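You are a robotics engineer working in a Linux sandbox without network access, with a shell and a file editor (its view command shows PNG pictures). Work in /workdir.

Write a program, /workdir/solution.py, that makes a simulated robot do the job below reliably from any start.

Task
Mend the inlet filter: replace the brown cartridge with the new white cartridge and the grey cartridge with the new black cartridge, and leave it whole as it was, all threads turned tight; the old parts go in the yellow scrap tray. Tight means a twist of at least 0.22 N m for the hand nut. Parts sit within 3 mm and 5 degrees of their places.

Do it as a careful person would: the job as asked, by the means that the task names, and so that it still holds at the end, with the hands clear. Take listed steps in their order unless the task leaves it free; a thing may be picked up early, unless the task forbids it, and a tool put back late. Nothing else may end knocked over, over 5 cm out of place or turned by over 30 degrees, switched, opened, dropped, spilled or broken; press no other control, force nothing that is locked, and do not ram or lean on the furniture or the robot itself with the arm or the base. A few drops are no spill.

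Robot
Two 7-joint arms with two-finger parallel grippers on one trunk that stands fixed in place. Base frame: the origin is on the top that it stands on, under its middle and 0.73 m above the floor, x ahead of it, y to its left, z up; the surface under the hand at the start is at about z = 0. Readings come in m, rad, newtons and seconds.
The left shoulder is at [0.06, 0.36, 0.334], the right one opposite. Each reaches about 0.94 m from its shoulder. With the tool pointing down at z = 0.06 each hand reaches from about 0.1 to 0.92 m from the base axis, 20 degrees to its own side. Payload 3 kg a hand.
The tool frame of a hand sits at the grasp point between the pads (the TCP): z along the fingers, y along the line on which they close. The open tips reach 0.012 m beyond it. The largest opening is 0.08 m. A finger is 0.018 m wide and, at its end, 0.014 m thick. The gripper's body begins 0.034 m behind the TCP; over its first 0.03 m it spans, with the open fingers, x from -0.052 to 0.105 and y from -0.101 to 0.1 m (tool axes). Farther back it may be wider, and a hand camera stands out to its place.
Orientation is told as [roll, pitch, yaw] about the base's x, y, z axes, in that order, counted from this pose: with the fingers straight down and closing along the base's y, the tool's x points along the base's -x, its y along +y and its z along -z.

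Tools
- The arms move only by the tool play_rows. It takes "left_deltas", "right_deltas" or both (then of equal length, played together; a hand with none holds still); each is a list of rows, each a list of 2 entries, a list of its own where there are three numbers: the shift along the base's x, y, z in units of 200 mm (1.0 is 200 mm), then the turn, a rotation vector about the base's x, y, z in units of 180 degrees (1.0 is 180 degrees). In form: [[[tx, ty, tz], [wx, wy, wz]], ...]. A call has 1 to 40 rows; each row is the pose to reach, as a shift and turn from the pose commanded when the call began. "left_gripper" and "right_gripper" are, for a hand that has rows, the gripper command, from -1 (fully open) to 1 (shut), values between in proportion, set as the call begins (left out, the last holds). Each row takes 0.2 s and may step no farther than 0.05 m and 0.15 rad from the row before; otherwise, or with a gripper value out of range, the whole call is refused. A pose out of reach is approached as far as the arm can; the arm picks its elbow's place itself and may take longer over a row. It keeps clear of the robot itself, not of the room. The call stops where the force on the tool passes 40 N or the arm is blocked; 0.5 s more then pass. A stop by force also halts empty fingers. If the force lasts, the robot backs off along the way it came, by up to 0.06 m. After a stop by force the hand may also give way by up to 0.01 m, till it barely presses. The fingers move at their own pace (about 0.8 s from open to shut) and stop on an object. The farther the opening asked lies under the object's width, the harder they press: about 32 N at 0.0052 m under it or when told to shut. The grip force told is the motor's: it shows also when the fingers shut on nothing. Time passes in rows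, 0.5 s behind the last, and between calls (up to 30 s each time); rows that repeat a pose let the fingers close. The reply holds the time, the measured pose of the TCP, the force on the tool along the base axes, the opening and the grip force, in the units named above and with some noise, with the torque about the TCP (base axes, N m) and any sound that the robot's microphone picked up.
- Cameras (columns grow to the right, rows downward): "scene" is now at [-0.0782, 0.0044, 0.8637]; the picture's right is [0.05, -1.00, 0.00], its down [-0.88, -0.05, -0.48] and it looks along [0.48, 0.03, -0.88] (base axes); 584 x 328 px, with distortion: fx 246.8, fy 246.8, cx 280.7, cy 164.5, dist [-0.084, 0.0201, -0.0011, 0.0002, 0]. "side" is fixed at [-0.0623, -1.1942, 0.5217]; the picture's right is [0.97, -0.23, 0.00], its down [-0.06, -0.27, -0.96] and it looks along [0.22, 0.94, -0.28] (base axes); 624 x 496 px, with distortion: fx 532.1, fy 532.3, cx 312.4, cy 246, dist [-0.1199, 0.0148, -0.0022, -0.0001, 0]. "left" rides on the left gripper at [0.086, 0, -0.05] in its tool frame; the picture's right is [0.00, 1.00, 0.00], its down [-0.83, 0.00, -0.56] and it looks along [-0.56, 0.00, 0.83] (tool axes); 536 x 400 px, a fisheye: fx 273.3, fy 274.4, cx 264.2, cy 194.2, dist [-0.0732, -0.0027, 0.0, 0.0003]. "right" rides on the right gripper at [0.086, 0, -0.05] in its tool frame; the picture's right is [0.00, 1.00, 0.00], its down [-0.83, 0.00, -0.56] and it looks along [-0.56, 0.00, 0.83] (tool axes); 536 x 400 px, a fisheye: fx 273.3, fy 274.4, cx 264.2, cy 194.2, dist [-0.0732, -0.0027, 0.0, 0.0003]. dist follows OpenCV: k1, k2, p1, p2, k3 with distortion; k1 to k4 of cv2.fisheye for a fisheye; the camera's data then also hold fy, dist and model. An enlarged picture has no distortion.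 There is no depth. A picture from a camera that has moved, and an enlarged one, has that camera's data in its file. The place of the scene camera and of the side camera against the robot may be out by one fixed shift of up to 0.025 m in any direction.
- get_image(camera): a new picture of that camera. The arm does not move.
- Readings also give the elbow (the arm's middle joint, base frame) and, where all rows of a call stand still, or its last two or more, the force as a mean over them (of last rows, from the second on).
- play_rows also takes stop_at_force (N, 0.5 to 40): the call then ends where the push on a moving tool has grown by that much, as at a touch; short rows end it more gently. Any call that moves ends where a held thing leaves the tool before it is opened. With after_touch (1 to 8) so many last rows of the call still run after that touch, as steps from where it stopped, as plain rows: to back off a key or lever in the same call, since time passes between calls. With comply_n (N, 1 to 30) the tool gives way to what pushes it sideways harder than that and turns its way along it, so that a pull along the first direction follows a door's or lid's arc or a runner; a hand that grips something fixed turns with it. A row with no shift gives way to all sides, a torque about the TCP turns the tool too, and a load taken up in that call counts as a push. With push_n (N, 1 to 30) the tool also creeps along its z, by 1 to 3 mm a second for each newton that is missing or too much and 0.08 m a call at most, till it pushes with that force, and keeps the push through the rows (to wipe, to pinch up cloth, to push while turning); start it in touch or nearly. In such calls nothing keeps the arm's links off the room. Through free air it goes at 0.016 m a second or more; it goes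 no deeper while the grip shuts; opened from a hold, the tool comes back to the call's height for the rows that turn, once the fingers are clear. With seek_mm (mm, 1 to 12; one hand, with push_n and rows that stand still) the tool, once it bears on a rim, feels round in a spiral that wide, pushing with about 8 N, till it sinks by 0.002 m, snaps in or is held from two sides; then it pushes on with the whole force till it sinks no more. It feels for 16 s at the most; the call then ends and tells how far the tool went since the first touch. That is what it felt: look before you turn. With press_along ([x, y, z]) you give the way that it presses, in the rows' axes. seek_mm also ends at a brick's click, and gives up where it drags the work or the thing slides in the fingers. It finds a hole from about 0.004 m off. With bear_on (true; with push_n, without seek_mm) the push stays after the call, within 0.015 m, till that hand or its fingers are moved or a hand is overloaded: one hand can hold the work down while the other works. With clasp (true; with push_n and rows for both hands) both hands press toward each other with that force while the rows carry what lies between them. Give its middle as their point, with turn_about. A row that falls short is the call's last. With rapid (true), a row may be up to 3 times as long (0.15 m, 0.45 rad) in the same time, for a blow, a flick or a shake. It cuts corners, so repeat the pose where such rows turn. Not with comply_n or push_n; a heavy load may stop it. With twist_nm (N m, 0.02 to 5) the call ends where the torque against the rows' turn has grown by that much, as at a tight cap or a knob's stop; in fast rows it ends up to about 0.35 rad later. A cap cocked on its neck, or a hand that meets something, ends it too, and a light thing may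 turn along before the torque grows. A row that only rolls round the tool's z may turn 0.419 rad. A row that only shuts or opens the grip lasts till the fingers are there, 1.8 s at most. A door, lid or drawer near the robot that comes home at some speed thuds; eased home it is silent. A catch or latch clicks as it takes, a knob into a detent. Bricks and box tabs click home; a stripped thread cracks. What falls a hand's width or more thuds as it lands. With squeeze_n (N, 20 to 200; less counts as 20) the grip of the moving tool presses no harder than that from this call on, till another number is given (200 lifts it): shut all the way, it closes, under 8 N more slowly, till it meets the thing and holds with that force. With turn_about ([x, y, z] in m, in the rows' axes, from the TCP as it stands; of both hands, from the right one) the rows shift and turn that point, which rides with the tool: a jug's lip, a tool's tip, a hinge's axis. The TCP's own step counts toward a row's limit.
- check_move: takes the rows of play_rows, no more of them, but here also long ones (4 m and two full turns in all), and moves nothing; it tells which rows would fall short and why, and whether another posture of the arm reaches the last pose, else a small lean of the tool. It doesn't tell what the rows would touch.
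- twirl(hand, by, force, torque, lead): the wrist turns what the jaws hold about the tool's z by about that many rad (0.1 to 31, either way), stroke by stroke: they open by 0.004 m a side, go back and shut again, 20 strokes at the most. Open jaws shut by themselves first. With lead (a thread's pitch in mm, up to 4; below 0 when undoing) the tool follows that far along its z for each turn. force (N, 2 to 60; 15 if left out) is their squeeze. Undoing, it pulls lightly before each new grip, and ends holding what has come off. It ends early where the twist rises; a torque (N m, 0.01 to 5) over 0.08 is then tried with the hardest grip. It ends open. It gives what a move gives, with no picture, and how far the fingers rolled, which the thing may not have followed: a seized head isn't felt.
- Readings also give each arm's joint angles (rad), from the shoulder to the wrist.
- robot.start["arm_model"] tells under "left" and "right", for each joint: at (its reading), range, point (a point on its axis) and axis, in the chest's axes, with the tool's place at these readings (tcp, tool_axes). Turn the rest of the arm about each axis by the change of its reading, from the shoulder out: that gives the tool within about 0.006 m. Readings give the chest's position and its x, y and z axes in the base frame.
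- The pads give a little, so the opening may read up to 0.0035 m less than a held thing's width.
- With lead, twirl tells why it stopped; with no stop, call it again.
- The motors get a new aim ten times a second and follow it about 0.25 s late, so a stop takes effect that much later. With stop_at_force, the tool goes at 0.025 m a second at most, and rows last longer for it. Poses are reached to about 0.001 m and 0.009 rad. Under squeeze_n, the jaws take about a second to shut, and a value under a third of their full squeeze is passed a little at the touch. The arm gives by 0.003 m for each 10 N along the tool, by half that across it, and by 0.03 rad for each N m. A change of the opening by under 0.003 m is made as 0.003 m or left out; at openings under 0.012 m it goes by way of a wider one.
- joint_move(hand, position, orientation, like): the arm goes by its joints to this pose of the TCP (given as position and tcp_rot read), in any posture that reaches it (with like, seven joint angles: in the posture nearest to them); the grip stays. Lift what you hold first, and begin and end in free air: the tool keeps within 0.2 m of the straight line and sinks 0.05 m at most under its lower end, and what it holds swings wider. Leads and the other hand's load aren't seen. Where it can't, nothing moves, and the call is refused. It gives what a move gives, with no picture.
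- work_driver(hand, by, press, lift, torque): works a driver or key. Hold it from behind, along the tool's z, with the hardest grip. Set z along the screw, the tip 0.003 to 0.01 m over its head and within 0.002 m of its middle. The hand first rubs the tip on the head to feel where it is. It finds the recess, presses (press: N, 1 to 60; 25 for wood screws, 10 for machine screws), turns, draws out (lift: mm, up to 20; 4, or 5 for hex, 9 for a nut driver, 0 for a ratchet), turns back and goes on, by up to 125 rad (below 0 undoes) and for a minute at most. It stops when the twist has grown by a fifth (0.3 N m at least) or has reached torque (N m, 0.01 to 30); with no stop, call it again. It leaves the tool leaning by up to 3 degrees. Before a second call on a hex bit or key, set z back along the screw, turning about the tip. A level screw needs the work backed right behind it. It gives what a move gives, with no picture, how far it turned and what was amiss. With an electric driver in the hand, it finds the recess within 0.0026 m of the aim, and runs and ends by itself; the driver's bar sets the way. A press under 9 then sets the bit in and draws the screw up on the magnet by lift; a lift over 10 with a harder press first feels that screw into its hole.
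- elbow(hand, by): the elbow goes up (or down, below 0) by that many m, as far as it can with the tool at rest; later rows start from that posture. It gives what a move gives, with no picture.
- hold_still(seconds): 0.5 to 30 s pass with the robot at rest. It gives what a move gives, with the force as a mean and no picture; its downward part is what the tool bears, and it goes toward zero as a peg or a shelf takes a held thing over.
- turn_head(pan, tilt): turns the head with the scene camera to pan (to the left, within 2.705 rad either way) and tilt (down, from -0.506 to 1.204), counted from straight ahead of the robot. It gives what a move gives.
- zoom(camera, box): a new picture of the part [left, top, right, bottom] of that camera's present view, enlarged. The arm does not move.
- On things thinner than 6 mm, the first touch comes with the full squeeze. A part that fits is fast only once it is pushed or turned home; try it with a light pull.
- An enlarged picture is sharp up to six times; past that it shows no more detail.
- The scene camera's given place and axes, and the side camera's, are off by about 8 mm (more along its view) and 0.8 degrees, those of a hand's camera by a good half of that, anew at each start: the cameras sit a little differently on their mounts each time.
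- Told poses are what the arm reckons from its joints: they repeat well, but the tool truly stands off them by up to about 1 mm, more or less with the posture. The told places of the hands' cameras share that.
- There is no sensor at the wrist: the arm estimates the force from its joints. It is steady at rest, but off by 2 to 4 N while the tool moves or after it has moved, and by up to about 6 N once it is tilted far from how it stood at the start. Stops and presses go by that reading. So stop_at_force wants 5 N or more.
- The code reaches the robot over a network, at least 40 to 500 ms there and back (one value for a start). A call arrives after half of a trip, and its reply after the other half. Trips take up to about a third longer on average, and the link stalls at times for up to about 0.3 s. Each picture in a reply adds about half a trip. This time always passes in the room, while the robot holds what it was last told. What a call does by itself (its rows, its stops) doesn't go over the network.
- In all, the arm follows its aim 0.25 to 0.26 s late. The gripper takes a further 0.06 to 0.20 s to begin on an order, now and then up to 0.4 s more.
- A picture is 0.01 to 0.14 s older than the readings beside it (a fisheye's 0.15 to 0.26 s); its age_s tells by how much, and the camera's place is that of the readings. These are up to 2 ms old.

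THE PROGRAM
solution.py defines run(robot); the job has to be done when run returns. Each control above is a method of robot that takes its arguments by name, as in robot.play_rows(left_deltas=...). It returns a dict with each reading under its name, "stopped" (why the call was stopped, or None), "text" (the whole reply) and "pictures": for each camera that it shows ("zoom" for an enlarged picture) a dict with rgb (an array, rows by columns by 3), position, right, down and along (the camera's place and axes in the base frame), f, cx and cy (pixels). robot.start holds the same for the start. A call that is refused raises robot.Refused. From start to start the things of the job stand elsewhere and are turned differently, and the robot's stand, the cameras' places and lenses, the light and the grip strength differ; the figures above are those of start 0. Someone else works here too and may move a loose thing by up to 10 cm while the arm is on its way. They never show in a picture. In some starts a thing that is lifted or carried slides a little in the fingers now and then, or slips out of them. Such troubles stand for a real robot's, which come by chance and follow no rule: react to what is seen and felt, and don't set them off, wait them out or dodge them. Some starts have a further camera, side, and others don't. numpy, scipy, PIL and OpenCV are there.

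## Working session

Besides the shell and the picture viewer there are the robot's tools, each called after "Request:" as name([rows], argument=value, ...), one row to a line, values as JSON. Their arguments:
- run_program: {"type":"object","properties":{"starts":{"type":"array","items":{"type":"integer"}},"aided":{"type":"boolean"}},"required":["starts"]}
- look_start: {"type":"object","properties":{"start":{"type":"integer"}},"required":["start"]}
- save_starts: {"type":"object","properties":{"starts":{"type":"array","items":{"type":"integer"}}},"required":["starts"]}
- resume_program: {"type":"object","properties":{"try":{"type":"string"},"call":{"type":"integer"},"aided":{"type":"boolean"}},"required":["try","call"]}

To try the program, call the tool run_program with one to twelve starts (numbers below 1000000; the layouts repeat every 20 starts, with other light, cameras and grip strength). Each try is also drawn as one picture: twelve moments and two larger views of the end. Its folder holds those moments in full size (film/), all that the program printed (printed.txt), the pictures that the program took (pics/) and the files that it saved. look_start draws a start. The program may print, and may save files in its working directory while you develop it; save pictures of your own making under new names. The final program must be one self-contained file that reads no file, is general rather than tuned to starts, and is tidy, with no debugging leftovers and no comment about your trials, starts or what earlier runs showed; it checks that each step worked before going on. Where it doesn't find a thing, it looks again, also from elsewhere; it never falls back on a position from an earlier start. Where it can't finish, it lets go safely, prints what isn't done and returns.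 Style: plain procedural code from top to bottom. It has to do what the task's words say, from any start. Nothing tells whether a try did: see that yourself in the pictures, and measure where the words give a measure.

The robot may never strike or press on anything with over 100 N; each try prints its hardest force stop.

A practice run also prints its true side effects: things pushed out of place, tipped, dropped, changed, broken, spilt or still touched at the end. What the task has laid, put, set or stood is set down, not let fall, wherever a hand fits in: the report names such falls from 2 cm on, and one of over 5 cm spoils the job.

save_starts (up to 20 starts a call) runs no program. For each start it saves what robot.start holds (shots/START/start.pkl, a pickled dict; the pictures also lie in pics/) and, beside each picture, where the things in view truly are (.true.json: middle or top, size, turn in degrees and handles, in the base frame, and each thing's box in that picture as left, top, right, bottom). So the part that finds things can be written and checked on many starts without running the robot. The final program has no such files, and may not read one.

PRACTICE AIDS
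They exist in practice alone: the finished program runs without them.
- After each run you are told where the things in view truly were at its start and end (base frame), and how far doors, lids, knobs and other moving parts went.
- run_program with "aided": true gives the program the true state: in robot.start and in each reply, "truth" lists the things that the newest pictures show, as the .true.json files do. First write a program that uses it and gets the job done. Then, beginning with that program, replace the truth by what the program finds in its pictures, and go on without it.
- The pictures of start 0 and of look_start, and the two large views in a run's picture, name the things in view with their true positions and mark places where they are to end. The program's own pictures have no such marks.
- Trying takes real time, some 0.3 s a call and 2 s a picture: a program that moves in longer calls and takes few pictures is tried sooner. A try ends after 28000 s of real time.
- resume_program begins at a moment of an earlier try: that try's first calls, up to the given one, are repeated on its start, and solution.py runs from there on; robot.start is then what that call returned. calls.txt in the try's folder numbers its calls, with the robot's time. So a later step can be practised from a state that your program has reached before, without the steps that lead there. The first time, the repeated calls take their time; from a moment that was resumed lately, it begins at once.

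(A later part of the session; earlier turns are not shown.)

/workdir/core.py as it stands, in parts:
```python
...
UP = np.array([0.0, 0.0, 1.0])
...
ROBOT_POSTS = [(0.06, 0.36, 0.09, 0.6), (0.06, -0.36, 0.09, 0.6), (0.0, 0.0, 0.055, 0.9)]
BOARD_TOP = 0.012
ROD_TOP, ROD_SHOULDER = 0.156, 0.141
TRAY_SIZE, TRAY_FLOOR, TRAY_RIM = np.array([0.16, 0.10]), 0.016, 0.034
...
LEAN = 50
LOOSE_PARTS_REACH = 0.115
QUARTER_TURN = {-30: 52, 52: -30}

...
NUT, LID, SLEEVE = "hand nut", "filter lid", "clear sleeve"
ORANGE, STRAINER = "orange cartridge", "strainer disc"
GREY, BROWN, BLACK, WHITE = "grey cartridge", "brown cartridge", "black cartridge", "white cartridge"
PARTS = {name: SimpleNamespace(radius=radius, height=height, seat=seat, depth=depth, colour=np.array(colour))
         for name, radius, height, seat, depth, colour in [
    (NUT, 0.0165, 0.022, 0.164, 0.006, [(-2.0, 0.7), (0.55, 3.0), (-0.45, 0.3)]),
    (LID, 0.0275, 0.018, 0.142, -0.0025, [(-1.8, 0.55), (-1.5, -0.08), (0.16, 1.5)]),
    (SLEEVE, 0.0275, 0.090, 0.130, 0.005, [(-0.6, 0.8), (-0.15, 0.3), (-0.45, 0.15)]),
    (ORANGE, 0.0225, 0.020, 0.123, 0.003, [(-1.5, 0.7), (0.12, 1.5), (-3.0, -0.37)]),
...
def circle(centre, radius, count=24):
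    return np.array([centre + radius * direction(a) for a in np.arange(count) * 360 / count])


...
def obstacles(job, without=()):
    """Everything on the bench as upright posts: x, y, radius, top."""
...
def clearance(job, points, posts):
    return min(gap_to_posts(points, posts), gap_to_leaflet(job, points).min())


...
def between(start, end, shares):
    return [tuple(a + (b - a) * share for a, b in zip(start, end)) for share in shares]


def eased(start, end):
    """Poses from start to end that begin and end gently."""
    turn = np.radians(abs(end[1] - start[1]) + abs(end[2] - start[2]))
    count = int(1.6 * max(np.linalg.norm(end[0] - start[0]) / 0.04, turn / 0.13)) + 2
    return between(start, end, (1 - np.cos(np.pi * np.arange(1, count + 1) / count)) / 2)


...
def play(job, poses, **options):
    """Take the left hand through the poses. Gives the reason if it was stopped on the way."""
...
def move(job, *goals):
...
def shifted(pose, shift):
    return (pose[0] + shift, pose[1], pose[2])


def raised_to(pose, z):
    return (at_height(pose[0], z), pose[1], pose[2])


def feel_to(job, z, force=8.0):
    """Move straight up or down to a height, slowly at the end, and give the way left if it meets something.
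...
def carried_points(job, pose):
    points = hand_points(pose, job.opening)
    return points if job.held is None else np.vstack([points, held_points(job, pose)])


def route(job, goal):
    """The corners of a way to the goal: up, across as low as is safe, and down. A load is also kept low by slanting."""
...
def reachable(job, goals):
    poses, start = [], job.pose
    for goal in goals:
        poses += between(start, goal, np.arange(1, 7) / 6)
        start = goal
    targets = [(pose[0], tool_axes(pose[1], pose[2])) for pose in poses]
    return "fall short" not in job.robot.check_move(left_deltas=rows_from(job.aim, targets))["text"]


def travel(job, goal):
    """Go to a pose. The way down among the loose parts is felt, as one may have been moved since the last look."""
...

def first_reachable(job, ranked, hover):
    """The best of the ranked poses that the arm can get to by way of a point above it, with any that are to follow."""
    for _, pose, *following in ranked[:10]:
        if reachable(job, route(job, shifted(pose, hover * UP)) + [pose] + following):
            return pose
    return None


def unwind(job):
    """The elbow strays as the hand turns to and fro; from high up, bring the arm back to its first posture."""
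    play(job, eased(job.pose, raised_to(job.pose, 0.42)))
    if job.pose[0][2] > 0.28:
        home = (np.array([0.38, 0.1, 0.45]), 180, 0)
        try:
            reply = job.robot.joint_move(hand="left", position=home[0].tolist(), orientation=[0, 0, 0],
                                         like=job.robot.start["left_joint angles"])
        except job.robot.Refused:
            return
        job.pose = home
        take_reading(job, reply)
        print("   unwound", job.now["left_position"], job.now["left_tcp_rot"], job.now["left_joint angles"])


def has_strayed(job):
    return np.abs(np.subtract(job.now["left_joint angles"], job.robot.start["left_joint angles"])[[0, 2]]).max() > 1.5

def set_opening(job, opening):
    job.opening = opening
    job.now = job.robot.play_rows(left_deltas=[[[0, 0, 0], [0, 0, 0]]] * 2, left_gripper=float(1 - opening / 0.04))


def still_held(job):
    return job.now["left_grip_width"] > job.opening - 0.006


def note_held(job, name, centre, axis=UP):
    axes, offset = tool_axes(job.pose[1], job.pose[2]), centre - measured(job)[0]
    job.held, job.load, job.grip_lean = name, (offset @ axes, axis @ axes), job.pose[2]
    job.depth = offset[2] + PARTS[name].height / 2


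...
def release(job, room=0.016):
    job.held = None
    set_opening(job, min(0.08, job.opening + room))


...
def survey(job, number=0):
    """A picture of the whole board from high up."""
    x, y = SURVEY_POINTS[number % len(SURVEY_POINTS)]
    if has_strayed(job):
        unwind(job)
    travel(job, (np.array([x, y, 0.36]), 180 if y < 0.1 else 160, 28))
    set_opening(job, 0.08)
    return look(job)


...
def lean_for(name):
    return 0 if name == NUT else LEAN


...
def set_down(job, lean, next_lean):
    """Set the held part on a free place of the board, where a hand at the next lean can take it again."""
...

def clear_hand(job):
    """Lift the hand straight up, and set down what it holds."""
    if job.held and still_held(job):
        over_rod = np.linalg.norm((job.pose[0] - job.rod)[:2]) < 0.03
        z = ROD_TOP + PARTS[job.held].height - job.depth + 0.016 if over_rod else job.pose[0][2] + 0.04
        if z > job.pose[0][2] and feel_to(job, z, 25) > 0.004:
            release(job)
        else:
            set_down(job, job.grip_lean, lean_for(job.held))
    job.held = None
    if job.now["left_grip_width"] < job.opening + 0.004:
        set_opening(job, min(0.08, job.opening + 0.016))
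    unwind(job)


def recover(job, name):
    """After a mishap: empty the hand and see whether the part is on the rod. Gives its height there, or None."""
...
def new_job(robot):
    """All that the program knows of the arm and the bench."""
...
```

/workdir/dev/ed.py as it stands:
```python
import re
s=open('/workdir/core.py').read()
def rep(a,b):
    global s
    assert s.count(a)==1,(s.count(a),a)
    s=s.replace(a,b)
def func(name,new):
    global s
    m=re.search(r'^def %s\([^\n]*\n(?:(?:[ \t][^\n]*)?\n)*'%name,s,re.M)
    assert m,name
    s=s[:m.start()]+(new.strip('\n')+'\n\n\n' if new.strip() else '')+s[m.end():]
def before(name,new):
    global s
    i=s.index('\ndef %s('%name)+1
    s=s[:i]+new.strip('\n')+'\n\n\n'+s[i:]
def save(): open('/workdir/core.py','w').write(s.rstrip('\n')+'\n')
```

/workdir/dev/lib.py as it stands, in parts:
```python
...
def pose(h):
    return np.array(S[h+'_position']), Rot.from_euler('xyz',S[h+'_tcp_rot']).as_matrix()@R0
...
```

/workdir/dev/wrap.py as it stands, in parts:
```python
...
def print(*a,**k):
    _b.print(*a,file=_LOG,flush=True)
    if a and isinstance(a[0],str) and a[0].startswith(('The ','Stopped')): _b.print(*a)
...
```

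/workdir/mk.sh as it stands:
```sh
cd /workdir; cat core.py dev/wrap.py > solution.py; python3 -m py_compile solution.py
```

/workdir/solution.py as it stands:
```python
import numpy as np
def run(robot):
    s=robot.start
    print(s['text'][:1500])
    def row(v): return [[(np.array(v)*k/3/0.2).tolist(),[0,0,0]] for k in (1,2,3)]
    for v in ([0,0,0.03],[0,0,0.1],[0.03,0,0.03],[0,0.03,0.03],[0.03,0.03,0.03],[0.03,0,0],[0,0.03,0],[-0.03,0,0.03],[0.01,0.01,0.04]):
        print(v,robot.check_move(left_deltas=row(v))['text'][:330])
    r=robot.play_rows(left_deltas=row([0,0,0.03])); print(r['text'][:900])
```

```bash
cd /workdir && cp core.py core_v035.py && python3 - <<'E'
exec(open('dev/ed.py').read())
rep('LOOSE_PARTS_REACH = 0.115\n','LOOSE_PARTS_REACH, SURVEY_HEIGHT = 0.115, 0.36\n')
rep('travel(job, (np.array([x, y, 0.36]), 180','travel(job, (np.array([x, y, SURVEY_HEIGHT]), 180')
rep('poses += between(start, goal, np.arange(1, 7) / 6)','poses += between(start, goal, np.arange(1, 6) / 5)')
func('first_reachable','''
def first_reachable(job, ranked, hover):
    """The best of the ranked poses that the arm can get to from above and leave upwards, as well as any that is to follow."""
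    for _, pose, *following in ranked[:12]:
        goals = route(job, shifted(pose, hover * UP)) + [pose, raised_to(pose, SURVEY_HEIGHT)]
        for later in following:
            goals += [raised_to(later, SURVEY_HEIGHT), later]
        if reachable(job, goals):
            return pose
    return None


def rise(job, z):
    """Go straight up to a height. Where the arm cannot, as under the other arm's shoulder, step aside and go on."""
    if z <= job.pose[0][2] or not play(job, eased(job.pose, raised_to(job.pose, z))) or job.pose[0][2] > 0.28:
        return
    posts = obstacles(job)[len(ROBOT_POSTS):]
    for aside in np.vstack([circle(np.zeros(3), length, 8) for length in (0.03, 0.06, 0.1)]):
        step = shifted(job.pose, aside)
        way = eased(job.pose, step)
        free = len(posts) == 0 or all(clearance(job, carried_points(job, pose), posts) > 0.004 for pose in way)
        if free and reachable(job, [step, raised_to(step, z)]):
            play(job, way + eased(step, raised_to(step, z)))
            return
''')
rep('''    play(job, eased(job.pose, raised_to(job.pose, 0.42)))
    if job.pose[0][2] > 0.28:
        home''','''    rise(job, 0.42)
    if job.pose[0][2] > 0.28:
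        home''')
func('clear_hand','''
def clear_hand(job):
    """Lift the hand, and set down what it holds. A part that does not come off the rod is left there."""
    if job.held and still_held(job):
        over_rod = np.linalg.norm((job.pose[0] - job.rod)[:2]) < 0.03
        z = ROD_TOP + PARTS[job.held].height - job.depth + 0.016
        if over_rod and z > job.pose[0][2] and feel_to(job, z, 25) > 0.004:
            release(job)
        else:
            rise(job, min(z, job.pose[0][2] + 0.08))
            set_down(job, job.grip_lean, lean_for(job.held))
    job.held = None
    if job.now["left_grip_width"] < job.opening + 0.004:
        set_opening(job, min(0.08, job.opening + 0.016))
    unwind(job)
''')
save()
E
cat > dev/t_rise.py <<'E'

def run(robot):
    job = new_job(robot)
    job.pose = (job.aim[0], 20, 50)
    job.rod = np.array([0.272, 0.025, ROD_TOP]); job.stack = []; job.rod_heading = 100
    job.board = SimpleNamespace(centre=np.array([0.272, 0.025, BOARD_TOP]), angle=0.0, size=np.array([0.27, 0.6]))
    job.leaflet = (0.19, -0.3, 0.3); job.grey = np.array([110., 110, 110])
    job.tray = SimpleNamespace(centre=np.array([0.342, -0.195, TRAY_FLOOR]), angle=90.0)
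    job.loose = {n: np.array(p) for n, p in {BLACK: (0.238, 0.131, 0.034), STRAINER: (0.175, -0.21, 0.025), ORANGE: (0.347, 0.287, 0.032),
        SLEEVE: (0.178, 0.206, 0.102), LID: (0.18, -0.077, 0.03), NUT: (0.325, 0.158, 0.034), BROWN: (0.344, -0.234, 0.038), GREY: (0.346, -0.163, 0.038)}.items()}
    job.opening = job.now["left_grip_width"]
    note_held(job, WHITE, job.aim[0] - 0.010 * UP)
    print("at", job.pose)
    try:
        move(job, raised_to(job.pose, 0.19))
    except Slipped as e:
        print("slipped", e, job.pose, job.now["left_tcp_rot"])
    clear_hand(job)
    print("cleared", job.pose, job.loose.get(WHITE), job.now["left_position"], job.now["left_joint angles"])
E
cat core.py dev/t_rise.py > solution.py; python3 -m py_compile solution.py; grep -m1 "bench" runs/033_start39/log.txt | cut -c1-260
```

```text
   bench namespace(centre=array([0.32799994, 0.04799997, 0.012     ]), angle=0.0, size=array([0.27999994, 0.66799988])) (np.float64(0.1719999694824219), np.float64(-0.24499999999999944), np.float64(0.2400000000000002)) [0.32302008 0.02537636 0.156     ] namesp
```

Request:
resume_program(try="035_start1207", call=174)

```text
start 1207: the program ran to its end; ended at 678 s after 22 calls; force stops 0; side effects: none; picture: runs/037_start1207/film.png
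truly, at the start (base frame, m): white cartridge middle [0.398, 0.086, 0.023], turned -106.0 degrees; black cartridge middle [0.238, 0.131, 0.023], turned 142.0 degrees; strainer disc middle [0.272, 0.025, 0.097], turned -90.0 degrees; orange cartridge middle [0.272, 0.025, 0.113], turned -90.0 degrees; clear sleeve middle [0.272, 0.025, 0.085], turned -90.0 degrees; filter lid middle [0.272, 0.025, 0.133], turned -90.0 degrees; hand nut middle [0.272, 0.025, 0.153], turned -90.0 degrees; brown cartridge middle [0.272, 0.025, 0.057], turned -90.0 degrees; grey cartridge middle [0.272, 0.025, 0.079], turned -90.0 degrees; scrap tray top [0.342, -0.195, 0.016], turned -90.0 degrees; filter leaflet middle [0.541, -0.009, 0.133], turned -90.0 degrees; filter head middle [0.272, 0.025, 0.084], turned -90.0 degrees; grey work board middle [0.272, 0.025, 0.011], turned -90.0 degrees; blue handkerchief middle [0.801, 0.403, 0.071], its own corners [[0.741, 0.281, 0.071], [0.918, 0.34, 0.071], [0.86, 0.519, 0.071], [0.683, 0.46, 0.071]], 100% lying open; pink handkerchief middle [0.853, 0.152, 0.071], its own corners [[0.737, 0.081, 0.071], [0.918, 0.036, 0.071], [0.964, 0.219, 0.071], [0.782, 0.263, 0.071]], 100% lying open
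truly, at the end (base frame, m): white cartridge middle [0.224, 0.283, 0.023], turned 54.0 degrees; black cartridge middle [0.238, 0.131, 0.023], turned 142.0 degrees; strainer disc middle [0.175, -0.21, 0.019], turned -19.0 degrees; orange cartridge middle [0.347, 0.287, 0.022], turned -80.0 degrees; clear sleeve middle [0.178, 0.206, 0.057], turned -89.0 degrees; filter lid middle [0.18, -0.077, 0.021], turned -89.0 degrees; hand nut middle [0.325, 0.158, 0.023], turned 9.0 degrees; brown cartridge middle [0.344, -0.234, 0.027], turned -71.0 degrees; grey cartridge middle [0.346, -0.163, 0.027], turned 14.0 degrees; scrap tray top [0.342, -0.195, 0.016], turned -90.0 degrees; filter leaflet middle [0.541, -0.009, 0.133], turned -90.0 degrees; filter head middle [0.272, 0.025, 0.084], turned -89.0 degrees
at (array([ 0.2489, -0.1322,  0.0332]), 20, 50)
slipped the arm fell short (array([ 0.2485, -0.1313,  0.1078]), np.float64(20.0), np.float64(50.0)) [0.0, 0.873, -2.796]
   park white cartridge [0.224 0.282 0.033] (180, 50)
   carry [187, 202, 202, 128] [20, 20, 84, 180]
   unwound [0.3803, 0.0999, 0.4499] [0.002, 0.002, 0.002] [1.114, -0.499, -0.347, 2.234, -0.166, 1.386, 0.838]
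cleared (array([0.3803, 0.0999, 0.4499]), 180, 0) [0.22375 0.2825  0.034  ] [0.3803, 0.0999, 0.4499] [1.114, -0.499, -0.347, 2.234, -0.166, 1.386, 0.838]
```

```bash
cd /workdir && sh mk.sh
```

```text
(no output)
```

Request:
run_program(starts=[1207,2027,3047,1103,1105,1109,1110,1118], aided=false)

```text
start 1207: the program ran to its end; ended at 1317 s after 400 calls; force stops 0; side effects: none; picture: runs/038_start1207/film.png
truly, at the start (base frame, m): white cartridge middle [0.398, 0.086, 0.023], turned -106.0 degrees; black cartridge middle [0.238, 0.131, 0.023], turned 142.0 degrees; strainer disc middle [0.272, 0.025, 0.097], turned -90.0 degrees; orange cartridge middle [0.272, 0.025, 0.113], turned -90.0 degrees; clear sleeve middle [0.272, 0.025, 0.085], turned -90.0 degrees; filter lid middle [0.272, 0.025, 0.133], turned -90.0 degrees; hand nut middle [0.272, 0.025, 0.153], turned -90.0 degrees; brown cartridge middle [0.272, 0.025, 0.057], turned -90.0 degrees; grey cartridge middle [0.272, 0.025, 0.079], turned -90.0 degrees; scrap tray top [0.342, -0.195, 0.016], turned -90.0 degrees; filter leaflet middle [0.541, -0.009, 0.133], turned -90.0 degrees; filter head middle [0.272, 0.025, 0.084], turned -90.0 degrees; grey work board middle [0.272, 0.025, 0.011], turned -90.0 degrees; blue handkerchief middle [0.801, 0.403, 0.071], its own corners [[0.741, 0.281, 0.071], [0.918, 0.34, 0.071], [0.86, 0.519, 0.071], [0.683, 0.46, 0.071]], 100% lying open; pink handkerchief middle [0.853, 0.152, 0.071], its own corners [[0.737, 0.081, 0.071], [0.918, 0.036, 0.071], [0.964, 0.219, 0.071], [0.782, 0.263, 0.071]], 100% lying open
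truly, at the end (base frame, m): white cartridge middle [0.271, 0.025, 0.057], turned -107.0 degrees; black cartridge middle [0.271, 0.026, 0.079], turned 52.0 degrees; strainer disc middle [0.272, 0.026, 0.096], turned -84.0 degrees; orange cartridge middle [0.272, 0.026, 0.113], turned -86.0 degrees; clear sleeve middle [0.272, 0.025, 0.085], turned -108.0 degrees; filter lid middle [0.272, 0.025, 0.133], turned -87.0 degrees; hand nut middle [0.272, 0.025, 0.153], turned -26.0 degrees; brown cartridge middle [0.344, -0.233, 0.027], turned -69.0 degrees; grey cartridge middle [0.343, -0.163, 0.027], turned 27.0 degrees; scrap tray top [0.342, -0.195, 0.016], turned -90.0 degrees; filter head middle [0.272, 0.025, 0.084], turned -89.0 degrees; filter leaflet middle [0.541, -0.009, 0.133], turned -90.0 degrees; grey work board middle [0.272, 0.025, 0.011], turned -90.0 degrees; yellow scrap tray middle [0.342, -0.195, 0.023], turned -90.0 degrees
The grey cartridge: it left the fingers. Trying again.
The white cartridge: the arm fell short. Trying again.
The filter is mended.

start 2027: the program ran to its end; ended at 1332 s after 385 calls; force stops 0; side effects: none; picture: runs/038_start2027/film.png
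truly, at the start (base frame, m): white cartridge middle [0.398, 0.086, 0.023], turned -106.0 degrees; black cartridge middle [0.238, 0.131, 0.023], turned 142.0 degrees; strainer disc middle [0.272, 0.025, 0.097], turned -90.0 degrees; orange cartridge middle [0.272, 0.025, 0.113], turned -90.0 degrees; clear sleeve middle [0.272, 0.025, 0.085], turned -90.0 degrees; filter lid middle [0.272, 0.025, 0.133], turned -90.0 degrees; hand nut middle [0.272, 0.025, 0.153], turned -90.0 degrees; brown cartridge middle [0.272, 0.025, 0.057], turned -90.0 degrees; grey cartridge middle [0.272, 0.025, 0.079], turned -90.0 degrees; scrap tray top [0.342, -0.195, 0.016], turned -90.0 degrees; filter leaflet middle [0.541, -0.009, 0.133], turned -90.0 degrees; blue handkerchief middle [0.801, 0.403, 0.071], its own corners [[0.741, 0.281, 0.071], [0.918, 0.34, 0.071], [0.86, 0.519, 0.071], [0.683, 0.46, 0.071]], 100% lying open; yellow scrap tray middle [0.342, -0.195, 0.023], turned -90.0 degrees; pink handkerchief middle [0.853, 0.152, 0.071], its own corners [[0.737, 0.081, 0.071], [0.918, 0.036, 0.071], [0.964, 0.219, 0.071], [0.782, 0.263, 0.071]], 100% lying open
truly, at the end (base frame, m): white cartridge middle [0.271, 0.025, 0.057], turned 134.0 degrees; black cartridge middle [0.271, 0.025, 0.079], turned 72.0 degrees; strainer disc middle [0.271, 0.025, 0.096], turned -90.0 degrees; orange cartridge middle [0.271, 0.025, 0.113], turned -90.0 degrees; clear sleeve middle [0.273, 0.025, 0.085], turned -112.0 degrees; filter lid middle [0.272, 0.026, 0.133], turned -88.0 degrees; hand nut middle [0.272, 0.025, 0.153], turned -23.0 degrees; brown cartridge middle [0.345, -0.233, 0.027], turned -70.0 degrees; grey cartridge middle [0.345, -0.162, 0.027], turned 12.0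 degrees; scrap tray top [0.342, -0.195, 0.016], turned -90.0 degrees; filter head middle [0.272, 0.025, 0.084], turned -89.0 degrees; filter leaflet middle [0.541, -0.009, 0.133], turned -90.0 degrees; grey work board middle [0.272, 0.025, 0.011], turned -90.0 degrees; yellow scrap tray middle [0.342, -0.195, 0.023], turned -90.0 degrees
The filter is mended.

start 3047: the program ran to its end; ended at 1283 s after 398 calls; force stops 0; side effects: none; picture: runs/038_start3047/film.png
truly, at the start (base frame, m): white cartridge middle [0.398, 0.086, 0.023], turned -106.0 degrees; black cartridge middle [0.238, 0.131, 0.023], turned 142.0 degrees; strainer disc middle [0.272, 0.025, 0.097], turned -90.0 degrees; orange cartridge middle [0.272, 0.025, 0.113], turned -90.0 degrees; clear sleeve middle [0.272, 0.025, 0.085], turned -90.0 degrees; filter lid middle [0.272, 0.025, 0.133], turned -90.0 degrees; hand nut middle [0.272, 0.025, 0.153], turned -90.0 degrees; brown cartridge middle [0.272, 0.025, 0.057], turned -90.0 degrees; grey cartridge middle [0.272, 0.025, 0.079], turned -90.0 degrees; scrap tray top [0.342, -0.195, 0.016], turned -90.0 degrees; blue handkerchief middle [0.801, 0.403, 0.071], its own corners [[0.741, 0.281, 0.071], [0.918, 0.34, 0.071], [0.86, 0.519, 0.071], [0.683, 0.46, 0.071]], 100% lying open; pink handkerchief middle [0.853, 0.152, 0.071], its own corners [[0.737, 0.081, 0.071], [0.918, 0.036, 0.071], [0.964, 0.219, 0.071], [0.782, 0.263, 0.071]], 100% lying open; filter leaflet middle [0.541, -0.009, 0.133], turned -90.0 degrees
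truly, at the end (base frame, m): white cartridge middle [0.272, 0.024, 0.057], turned 34.0 degrees; black cartridge middle [0.273, 0.025, 0.079], turned 49.0 degrees; strainer disc middle [0.272, 0.026, 0.096], turned -89.0 degrees; orange cartridge middle [0.272, 0.026, 0.113], turned -89.0 degrees; clear sleeve middle [0.272, 0.025, 0.085], turned -108.0 degrees; filter lid middle [0.272, 0.025, 0.133], turned -89.0 degrees; hand nut middle [0.272, 0.025, 0.153], turned -25.0 degrees; brown cartridge middle [0.344, -0.234, 0.027], turned -66.0 degrees; grey cartridge middle [0.346, -0.163, 0.027], turned 15.0 degrees; scrap tray top [0.342, -0.195, 0.016], turned -90.0 degrees; filter head middle [0.272, 0.025, 0.084], turned -90.0 degrees; filter leaflet middle [0.541, -0.009, 0.133], turned -90.0 degrees; grey work board middle [0.272, 0.025, 0.011], turned -90.0 degrees; yellow scrap tray middle [0.342, -0.195, 0.023], turned -90.0 degrees
truly, parts that move: teal gift box inner wall turns from 90 (shut) to 0 (open) degrees: -0 at the start, -0 to -0 on the way, -0 at the end
The black cartridge: it left the fingers. Trying again.
The filter is mended.

start 1103: the program ran to its end; ended at 1260 s after 375 calls; force stops 0; side effects: none; picture: runs/038_start1103/film.png
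truly, at the start (base frame, m): white cartridge middle [0.347, 0.226, 0.023], turned 160.0 degrees; black cartridge middle [0.386, 0.034, 0.023], turned 67.0 degrees; strainer disc middle [0.272, -0.025, 0.097], turned -90.0 degrees; orange cartridge middle [0.272, -0.025, 0.113], turned -90.0 degrees; clear sleeve middle [0.272, -0.025, 0.085], turned -90.0 degrees; filter lid middle [0.272, -0.025, 0.133], turned -90.0 degrees; hand nut middle [0.272, -0.025, 0.153], turned -90.0 degrees; brown cartridge middle [0.272, -0.025, 0.057], turned -90.0 degrees; grey cartridge middle [0.272, -0.025, 0.079], turned -90.0 degrees; scrap tray top [0.342, -0.245, 0.016], turned -90.0 degrees; filter leaflet middle [0.544, -0.06, 0.133], turned -90.0 degrees
truly, at the end (base frame, m): white cartridge middle [0.273, -0.025, 0.057], turned -169.0 degrees; black cartridge middle [0.272, -0.025, 0.079], turned 107.0 degrees; strainer disc middle [0.273, -0.025, 0.096], turned 10.0 degrees; orange cartridge middle [0.273, -0.025, 0.113], turned -91.0 degrees; clear sleeve middle [0.272, -0.025, 0.085], turned -118.0 degrees; filter lid middle [0.272, -0.025, 0.133], turned -130.0 degrees; hand nut middle [0.272, -0.025, 0.153], turned -47.0 degrees; brown cartridge middle [0.339, -0.284, 0.027], turned -155.0 degrees; grey cartridge middle [0.346, -0.213, 0.027], turned 15.0 degrees; scrap tray top [0.342, -0.245, 0.016], turned -90.0 degrees; filter head middle [0.272, -0.025, 0.084], turned -90.0 degrees; filter leaflet middle [0.544, -0.06, 0.133], turned -90.0 degrees; grey work board middle [0.272, -0.025, 0.011], turned -90.0 degrees
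The filter is mended.

start 1105: the program ran to its end; ended at 1194 s after 401 calls; force stops 0; side effects: none; picture: runs/038_start1105/film.png
truly, at the start (base frame, m): white cartridge middle [0.383, 0.255, 0.023], turned 147.0 degrees; black cartridge middle [0.275, 0.081, 0.023], turned -130.0 degrees; strainer disc middle [0.272, -0.025, 0.097], turned -90.0 degrees; orange cartridge middle [0.272, -0.025, 0.113], turned -90.0 degrees; clear sleeve middle [0.272, -0.025, 0.085], turned -90.0 degrees; filter lid middle [0.272, -0.025, 0.133], turned -90.0 degrees; hand nut middle [0.272, -0.025, 0.153], turned -90.0 degrees; brown cartridge middle [0.272, -0.025, 0.057], turned -90.0 degrees; grey cartridge middle [0.272, -0.025, 0.079], turned -90.0 degrees; scrap tray top [0.342, -0.245, 0.016], turned -90.0 degrees; filter leaflet middle [0.538, -0.072, 0.133], turned -87.0 degrees; blue handkerchief middle [0.801, 0.353, 0.071], its own corners [[0.741, 0.231, 0.071], [0.918, 0.29, 0.071], [0.86, 0.469, 0.071], [0.683, 0.41, 0.071]], 100% lying open; yellow scrap tray middle [0.342, -0.245, 0.023], turned -90.0 degrees; pink handkerchief middle [0.853, 0.102, 0.071], its own corners [[0.737, 0.031, 0.071], [0.918, -0.014, 0.071], [0.964, 0.169, 0.071], [0.782, 0.213, 0.071]], 100% lying open
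truly, at the end (base frame, m): white cartridge middle [0.271, -0.025, 0.057], turned 156.0 degrees; black cartridge middle [0.272, -0.025, 0.079], turned 96.0 degrees; strainer disc middle [0.273, -0.025, 0.096], turned -86.0 degrees; orange cartridge middle [0.272, -0.025, 0.113], turned -99.0 degrees; clear sleeve middle [0.272, -0.025, 0.085], turned -89.0 degrees; filter lid middle [0.273, -0.025, 0.133], turned -90.0 degrees; hand nut middle [0.272, -0.025, 0.153], turned -95.0 degrees; brown cartridge middle [0.341, -0.283, 0.027], turned -154.0 degrees; grey cartridge middle [0.35, -0.211, 0.027], turned 1.0 degrees; scrap tray top [0.342, -0.245, 0.016], turned -90.0 degrees; filter head middle [0.272, -0.025, 0.084], turned -89.0 degrees; filter leaflet middle [0.538, -0.072, 0.133], turned -87.0 degrees; grey work board middle [0.272, -0.025, 0.011], turned -90.0 degrees
The black cartridge: it left the fingers. Trying again.
The filter is mended.

start 1109: the program ran to its end; ended at 1162 s after 363 calls; force stops 0; side effects: none; picture: runs/038_start1109/film.png
truly, at the start (base frame, m): white cartridge middle [0.347, 0.289, 0.023], turned 57.0 degrees; black cartridge middle [0.368, -0.004, 0.023], turned -91.0 degrees; strainer disc middle [0.272, -0.025, 0.097], turned -90.0 degrees; orange cartridge middle [0.272, -0.025, 0.113], turned -90.0 degrees; clear sleeve middle [0.272, -0.025, 0.085], turned -90.0 degrees; filter lid middle [0.272, -0.025, 0.133], turned -90.0 degrees; hand nut middle [0.272, -0.025, 0.153], turned -90.0 degrees; brown cartridge middle [0.272, -0.025, 0.057], turned -90.0 degrees; grey cartridge middle [0.272, -0.025, 0.079], turned -90.0 degrees; scrap tray top [0.342, -0.245, 0.016], turned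 -90.0 degrees; filter leaflet middle [0.542, -0.025, 0.133], turned -90.0 degrees; blue handkerchief middle [0.801, 0.353, 0.071], its own corners [[0.741, 0.231, 0.071], [0.918, 0.29, 0.071], [0.86, 0.469, 0.071], [0.683, 0.41, 0.071]], 100% lying open; pink handkerchief middle [0.853, 0.102, 0.071], its own corners [[0.737, 0.031, 0.071], [0.918, -0.014, 0.071], [0.964, 0.169, 0.071], [0.782, 0.213, 0.071]], 100% lying open; yellow scrap tray middle [0.342, -0.245, 0.023], turned -90.0 degrees
truly, at the end (base frame, m): white cartridge middle [0.271, -0.025, 0.057], turned -33.0 degrees; black cartridge middle [0.272, -0.025, 0.079], turned -137.0 degrees; strainer disc middle [0.272, -0.025, 0.096], turned -86.0 degrees; orange cartridge middle [0.272, -0.024, 0.113], turned -98.0 degrees; clear sleeve middle [0.272, -0.025, 0.085], turned -110.0 degrees; filter lid middle [0.272, -0.025, 0.133], turned -89.0 degrees; hand nut middle [0.272, -0.025, 0.153], turned -29.0 degrees; brown cartridge middle [0.341, -0.282, 0.027], turned -154.0 degrees; grey cartridge middle [0.343, -0.214, 0.027], turned 11.0 degrees; scrap tray top [0.342, -0.245, 0.016], turned -90.0 degrees; filter leaflet middle [0.542, -0.025, 0.133], turned -90.0 degrees; filter head middle [0.272, -0.025, 0.084], turned -89.0 degrees; grey work board middle [0.272, -0.025, 0.011], turned -90.0 degrees
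truly, parts that move: teal gift box inner wall turns from 90 (shut) to 0 (open) degrees: -0 at the start, -0 to -0 on the way, -0 at the end
The black cartridge: the fingers did not close on it. Trying again.
The filter is mended.

start 1110: the program ran to its end; ended at 1263 s after 377 calls; force stops 0; side effects: none; picture: runs/038_start1110/film.png
truly, at the start (base frame, m): white cartridge middle [0.295, 0.221, 0.023], turned -46.0 degrees; black cartridge middle [0.377, 0.051, 0.023], turned -160.0 degrees; strainer disc middle [0.272, -0.025, 0.097], turned -90.0 degrees; orange cartridge middle [0.272, -0.025, 0.113], turned -90.0 degrees; clear sleeve middle [0.272, -0.025, 0.085], turned -90.0 degrees; filter lid middle [0.272, -0.025, 0.133], turned -90.0 degrees; hand nut middle [0.272, -0.025, 0.153], turned -90.0 degrees; brown cartridge middle [0.272, -0.025, 0.057], turned -90.0 degrees; grey cartridge middle [0.272, -0.025, 0.079], turned -90.0 degrees; scrap tray top [0.342, -0.245, 0.016], turned -90.0 degrees; filter leaflet middle [0.54, -0.042, 0.133], turned -87.0 degrees; yellow scrap tray middle [0.342, -0.245, 0.023], turned -90.0 degrees; blue handkerchief middle [0.801, 0.353, 0.071], its own corners [[0.741, 0.231, 0.071], [0.918, 0.29, 0.071], [0.86, 0.469, 0.071], [0.683, 0.41, 0.071]], 100% lying open; pink handkerchief middle [0.853, 0.102, 0.071], its own corners [[0.737, 0.031, 0.071], [0.918, -0.014, 0.071], [0.964, 0.169, 0.071], [0.782, 0.213, 0.071]], 100% lying open; small yellow t-shirt middle [0.357, 0.479, 0.028], its own corners (two of the hem, then the upper outer ends) [[0.294, 0.497, 0.002], [0.323, 0.41, 0.002], [0.353, 0.383, 0.001], [0.313, 0.561, 0.001]], the middle of its top edge [0.457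, 0.458, 0.002], 20% lying open
truly, at the end (base frame, m): white cartridge middle [0.272, -0.025, 0.057], turned -76.0 degrees; black cartridge middle [0.272, -0.025, 0.079], turned 61.0 degrees; strainer disc middle [0.271, -0.025, 0.096], turned -33.0 degrees; orange cartridge middle [0.271, -0.025, 0.113], turned -102.0 degrees; clear sleeve middle [0.272, -0.025, 0.085], turned -126.0 degrees; filter lid middle [0.272, -0.025, 0.133], turned -129.0 degrees; hand nut middle [0.272, -0.025, 0.153], turned -107.0 degrees; brown cartridge middle [0.337, -0.285, 0.027], turned -150.0 degrees; grey cartridge middle [0.348, -0.207, 0.027], turned 23.0 degrees; scrap tray top [0.342, -0.245, 0.016], turned -90.0 degrees; filter head middle [0.272, -0.025, 0.084], turned -89.0 degrees; filter leaflet middle [0.54, -0.042, 0.133], turned -87.0 degrees; grey work board middle [0.272, -0.025, 0.011], turned -90.0 degrees
truly, parts that move: teal gift box inner wall turns from 90 (shut) to 0 (open) degrees: -0 at the start, -0 to -0 on the way, -0 at the end
The clear sleeve: it left the fingers. Trying again.
The filter is mended.

start 1118: the program ran to its end; ended at 1182 s after 360 calls; force stops 0; side effects: none; picture: runs/038_start1118/film.png
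truly, at the start (base frame, m): white cartridge middle [0.253, 0.197, 0.023], turned 53.0 degrees; black cartridge middle [0.279, 0.088, 0.023], turned 2.0 degrees; strainer disc middle [0.272, -0.025, 0.097], turned -90.0 degrees; orange cartridge middle [0.272, -0.025, 0.113], turned -90.0 degrees; clear sleeve middle [0.272, -0.025, 0.085], turned -90.0 degrees; filter lid middle [0.272, -0.025, 0.133], turned -90.0 degrees; hand nut middle [0.272, -0.025, 0.153], turned -90.0 degrees; brown cartridge middle [0.272, -0.025, 0.057], turned -90.0 degrees; grey cartridge middle [0.272, -0.025, 0.079], turned -90.0 degrees; scrap tray top [0.342, -0.245, 0.016], turned -90.0 degrees; blue handkerchief middle [0.801, 0.353, 0.071], its own corners [[0.741, 0.231, 0.071], [0.918, 0.29, 0.071], [0.86, 0.469, 0.071], [0.683, 0.41, 0.071]], 100% lying open; pink handkerchief middle [0.853, 0.102, 0.071], its own corners [[0.737, 0.031, 0.071], [0.918, -0.014, 0.071], [0.964, 0.169, 0.071], [0.782, 0.213, 0.071]], 100% lying open; filter leaflet middle [0.529, -0.032, 0.133], turned -89.0 degrees; yellow scrap tray middle [0.342, -0.245, 0.023], turned -90.0 degrees
truly, at the end (base frame, m): white cartridge middle [0.272, -0.025, 0.057], turned -28.0 degrees; black cartridge middle [0.272, -0.026, 0.079], turned -80.0 degrees; strainer disc middle [0.272, -0.026, 0.096], turned -91.0 degrees; orange cartridge middle [0.272, -0.025, 0.113], turned -96.0 degrees; clear sleeve middle [0.272, -0.026, 0.085], turned -105.0 degrees; filter lid middle [0.272, -0.025, 0.133], turned -90.0 degrees; hand nut middle [0.272, -0.025, 0.153], turned -100.0 degrees; brown cartridge middle [0.337, -0.283, 0.027], turned -152.0 degrees; grey cartridge middle [0.341, -0.213, 0.027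], turned -123.0 degrees; scrap tray top [0.342, -0.245, 0.016], turned -90.0 degrees; filter leaflet middle [0.529, -0.032, 0.133], turned -89.0 degrees; filter head middle [0.272, -0.025, 0.084], turned -90.0 degrees; grey work board middle [0.272, -0.025, 0.011], turned -90.0 degrees
truly, parts that move: teal gift box inner wall turns from 90 (shut) to 0 (open) degrees: -0 at the start, -0 to -0 on the way, -0 at the end
The filter is mended.
```

```bash
cd /workdir; grep -n -B14 -A10 "fell short. Trying" runs/038_start1207/log.txt | grep -v "spot \|tray name" | cut -c1-215; echo ------; grep -n -B12 -A14 "did not close" runs/038_start1109/log.txt | grep -v "tray name" | cut -c1-170; for s in 1207 2027 3047 1103 1105 1109 1110 1118; do echo -n "$s: $(grep -c 'would fall short' runs/038_start$s/log.txt) "; done
```

```text
122-      #141 picture by look_at_rod
123-   rod brown cartridge 0.068 [272.9  24.7 155. ] 4.75 0.87 top [-0.3  0. ] 22.66 1.0 0.92
124-   grip brown cartridge 575.0 [0.2728, 0.0246, 0.0667] 0.0433 33.5
125-   scrap brown cartridge [ 0.342 -0.231  0.044] (130, np.float64(30.0)) namespace(centre=array([ 0.34241152, -0.19674745,  0.016     ]), angle=np.float64(89.84703691221893))
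126-   carry [192, 192, 129] [110, 118, 130]
127-      #149 picture by scrap
129-      #153 picture by scrap
131-STEP white cartridge rod 595.4
132:The white cartridge: the arm fell short. Trying again.
133-   unwound [0.3804, 0.0998, 0.4498] [0.002, 0.002, -0.002] [0.508, -0.469, 0.141, 2.236, 0.065, 1.374, 0.62]
134-      #160 picture by look_at_rod
135-   rod white cartridge 0.068 [272.4  24.7 155. ] 4.83 0.7 top [4.7 0.2] 24.19 0.44 0.0
136-   rod white cartridge 0.16299999999999998 [272.4  24.7 155. ] 4.83 0.7 top [0.6 1.4] 22.85 0.33 0.19
137-      #162 picture by look_at_rod
138-   rod white cartridge 0.068 [272.9  24.5 155. ] 4.75 0.77 top [4.5 0. ] 24.42 0.39 0.0
139-   rod white cartridge 0.16299999999999998 [272.9  24.5 155. ] 4.75 0.77 top [-1.3 -0.3] 23.7 0.37 0.22
140-      #164 picture by look_at_rod
141-   rod white cartridge 0.068 [272.4  24.4 155. ] 4.64 0.88 top [-2.  -2.8] 23.63 0.47 0.0
142-   rod white cartridge 0.16299999999999998 [272.4  24.4 155. ] 4.64 0.88 top [-1.9 -1.8] 21.63 0.35 0.19
------
131-   rod white cartridge 0.068 [271.8 -25.8 155. ] 4.93 1.0 top [-0.1  0.7] 22.85 1.0 1.0
132-STEP black cartridge rod 567.5
133-      #165 picture by survey
135-   spot black cartridge 0.012 [ 0.368 -0.005  0.034] 0.76
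136-   spot hand nut 0.012 [0.347 0.083 0.034] 0.9
137-   spot filter lid 0.012 [0.243 0.159 0.03 ] 0.9
138-   spot clear sleeve 0.012 [0.173 0.209 0.102] 0.44
139-   spot orange cartridge 0.012 [ 0.169 -0.181  0.032] 0.92
140-   spot strainer disc 0.012 [0.317 0.215 0.025] 0.96
141-      #170 picture by look_closely
142-   shift black cartridge [ 0.3681 -0.0051  0.031 ] (20, 0) [0. 0. 1.] 0
143:The black cartridge: the fingers did not close on it. Trying again.
144-   unwound [0.3796, 0.1004, 0.4501] [0.004, -0.002, 0.0] [0.607, -0.468, 0.063, 2.241, 0.026, 1.37, 0.658]
145-      #182 picture by look_at_rod
146-   rod black cartridge 0.09 [272.1 -25.8 155. ] 4.93 0.96 top [0.9 2.3] 22.18 0.54 0.0
147-   rod black cartridge 0.16299999999999998 [272.1 -25.8 155. ] 4.93 0.96 top [0.6 2. ] 21.16 0.38 0.11
148-      #184 picture by look_at_rod
149-   rod black cartridge 0.09 [272.5 -25.5 155. ] 4.86 1.0 top [-2.4  0.1] 22.4 0.62 0.0
150-   rod black cartridge 0.16299999999999998 [272.5 -25.5 155. ] 4.86 1.0 top [0.7 1.8] 22.09 0.38 0.08
151-      #186 picture by look_at_rod
152-   rod black cartridge 0.09 [272.1 -25.6 155. ] 4.85 0.98 top [-0.1  0.5] 20.86 1.0 0.0
153-   rod black cartridge 0.16299999999999998 [272.1 -25.6 155. ] 4.85 0.98 top [-0.1  2.4] 23.1 0.42 0.06
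154-      #189 picture by survey
156-   spot black cartridge 0.012 [ 0.378 -0.017  0.034] 0.0
157-   spot black cartridge 0.12 [ 0.357 -0.064  0.034] 0.77
1207: 3 2027: 3 3047: 3 1103: 1 1105: 1 1109: 0 1110: 0 1118: 0 
```

```bash
cd /workdir && python3 dev/clean.py && python3 -m py_compile solution.py && cp solution.py final_v2.py && grep -n "print(\|open(\|pickle\|truth" solution.py; awk '{ if (length>130) print NR": "length}' solution.py; diff final_v1.py solution.py | grep '^>' | cut -c1-140; ls runs | sed 's/.*start//' | sort -nu | tr '\n' ' '
```

```text
1444:            print("The %s: %s. Trying again." % (name, mishap))
1488:        print("The filter is mended.")
1490:        print("Stopped: %s. Not done: %s." % (trouble, "; ".join("%s to the %s" % step for step in steps)))
1494:            print("The hand could not be cleared.")
> LOOSE_PARTS_REACH, SURVEY_HEIGHT = 0.115, 0.36
>         poses += between(start, goal, np.arange(1, 6) / 5)
>     """The best of the ranked poses that the arm can get to from above and leave upwards, as well as any that is to follow."""
>     for _, pose, *following in ranked[:12]:
>         goals = route(job, shifted(pose, hover * UP)) + [pose, raised_to(pose, SURVEY_HEIGHT)]
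>         for later in following:
>             goals += [raised_to(later, SURVEY_HEIGHT), later]
>         if reachable(job, goals):
> def rise(job, z):
>     """Go straight up to a height. Where the arm cannot, as under the other arm's shoulder, step aside and go on."""
>     if z <= job.pose[0][2] or not play(job, eased(job.pose, raised_to(job.pose, z))) or job.pose[0][2] > 0.28:
>         return
>     posts = obstacles(job)[len(ROBOT_POSTS):]
>     for aside in np.vstack([circle(np.zeros(3), length, 8) for length in (0.03, 0.06, 0.1)]):
>         step = shifted(job.pose, aside)
>         way = eased(job.pose, step)
>         free = len(posts) == 0 or all(clearance(job, carried_points(job, pose), posts) > 0.004 for pose in way)
>         if free and reachable(job, [step, raised_to(step, z)]):
>             play(job, way + eased(step, raised_to(step, z)))
>             return
> 
> 
>     rise(job, 0.42)
>     travel(job, (np.array([x, y, SURVEY_HEIGHT]), 180 if y < 0.1 else 160, 28))
>     """Lift the hand, and set down what it holds. A part that does not come off the rod is left there."""
>         z = ROD_TOP + PARTS[job.held].height - job.depth + 0.016
>         if over_rod and z > job.pose[0][2] and feel_to(job, z, 25) > 0.004:
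>             rise(job, min(z, job.pose[0][2] + 0.08))
0 1 2 3 4 5 6 7 8 9 10 13 16 17 18 22 23 24 25 26 27 28 29 30 31 32 33 34 35 36 37 38 39 40 41 42 43 44 45 46 47 48 49 50 51 52 53 54 55 56 57 58 59 60 61 62 1103 1105 1109 1110 1118 1207 2027 3047 4314 52068 730019 
```

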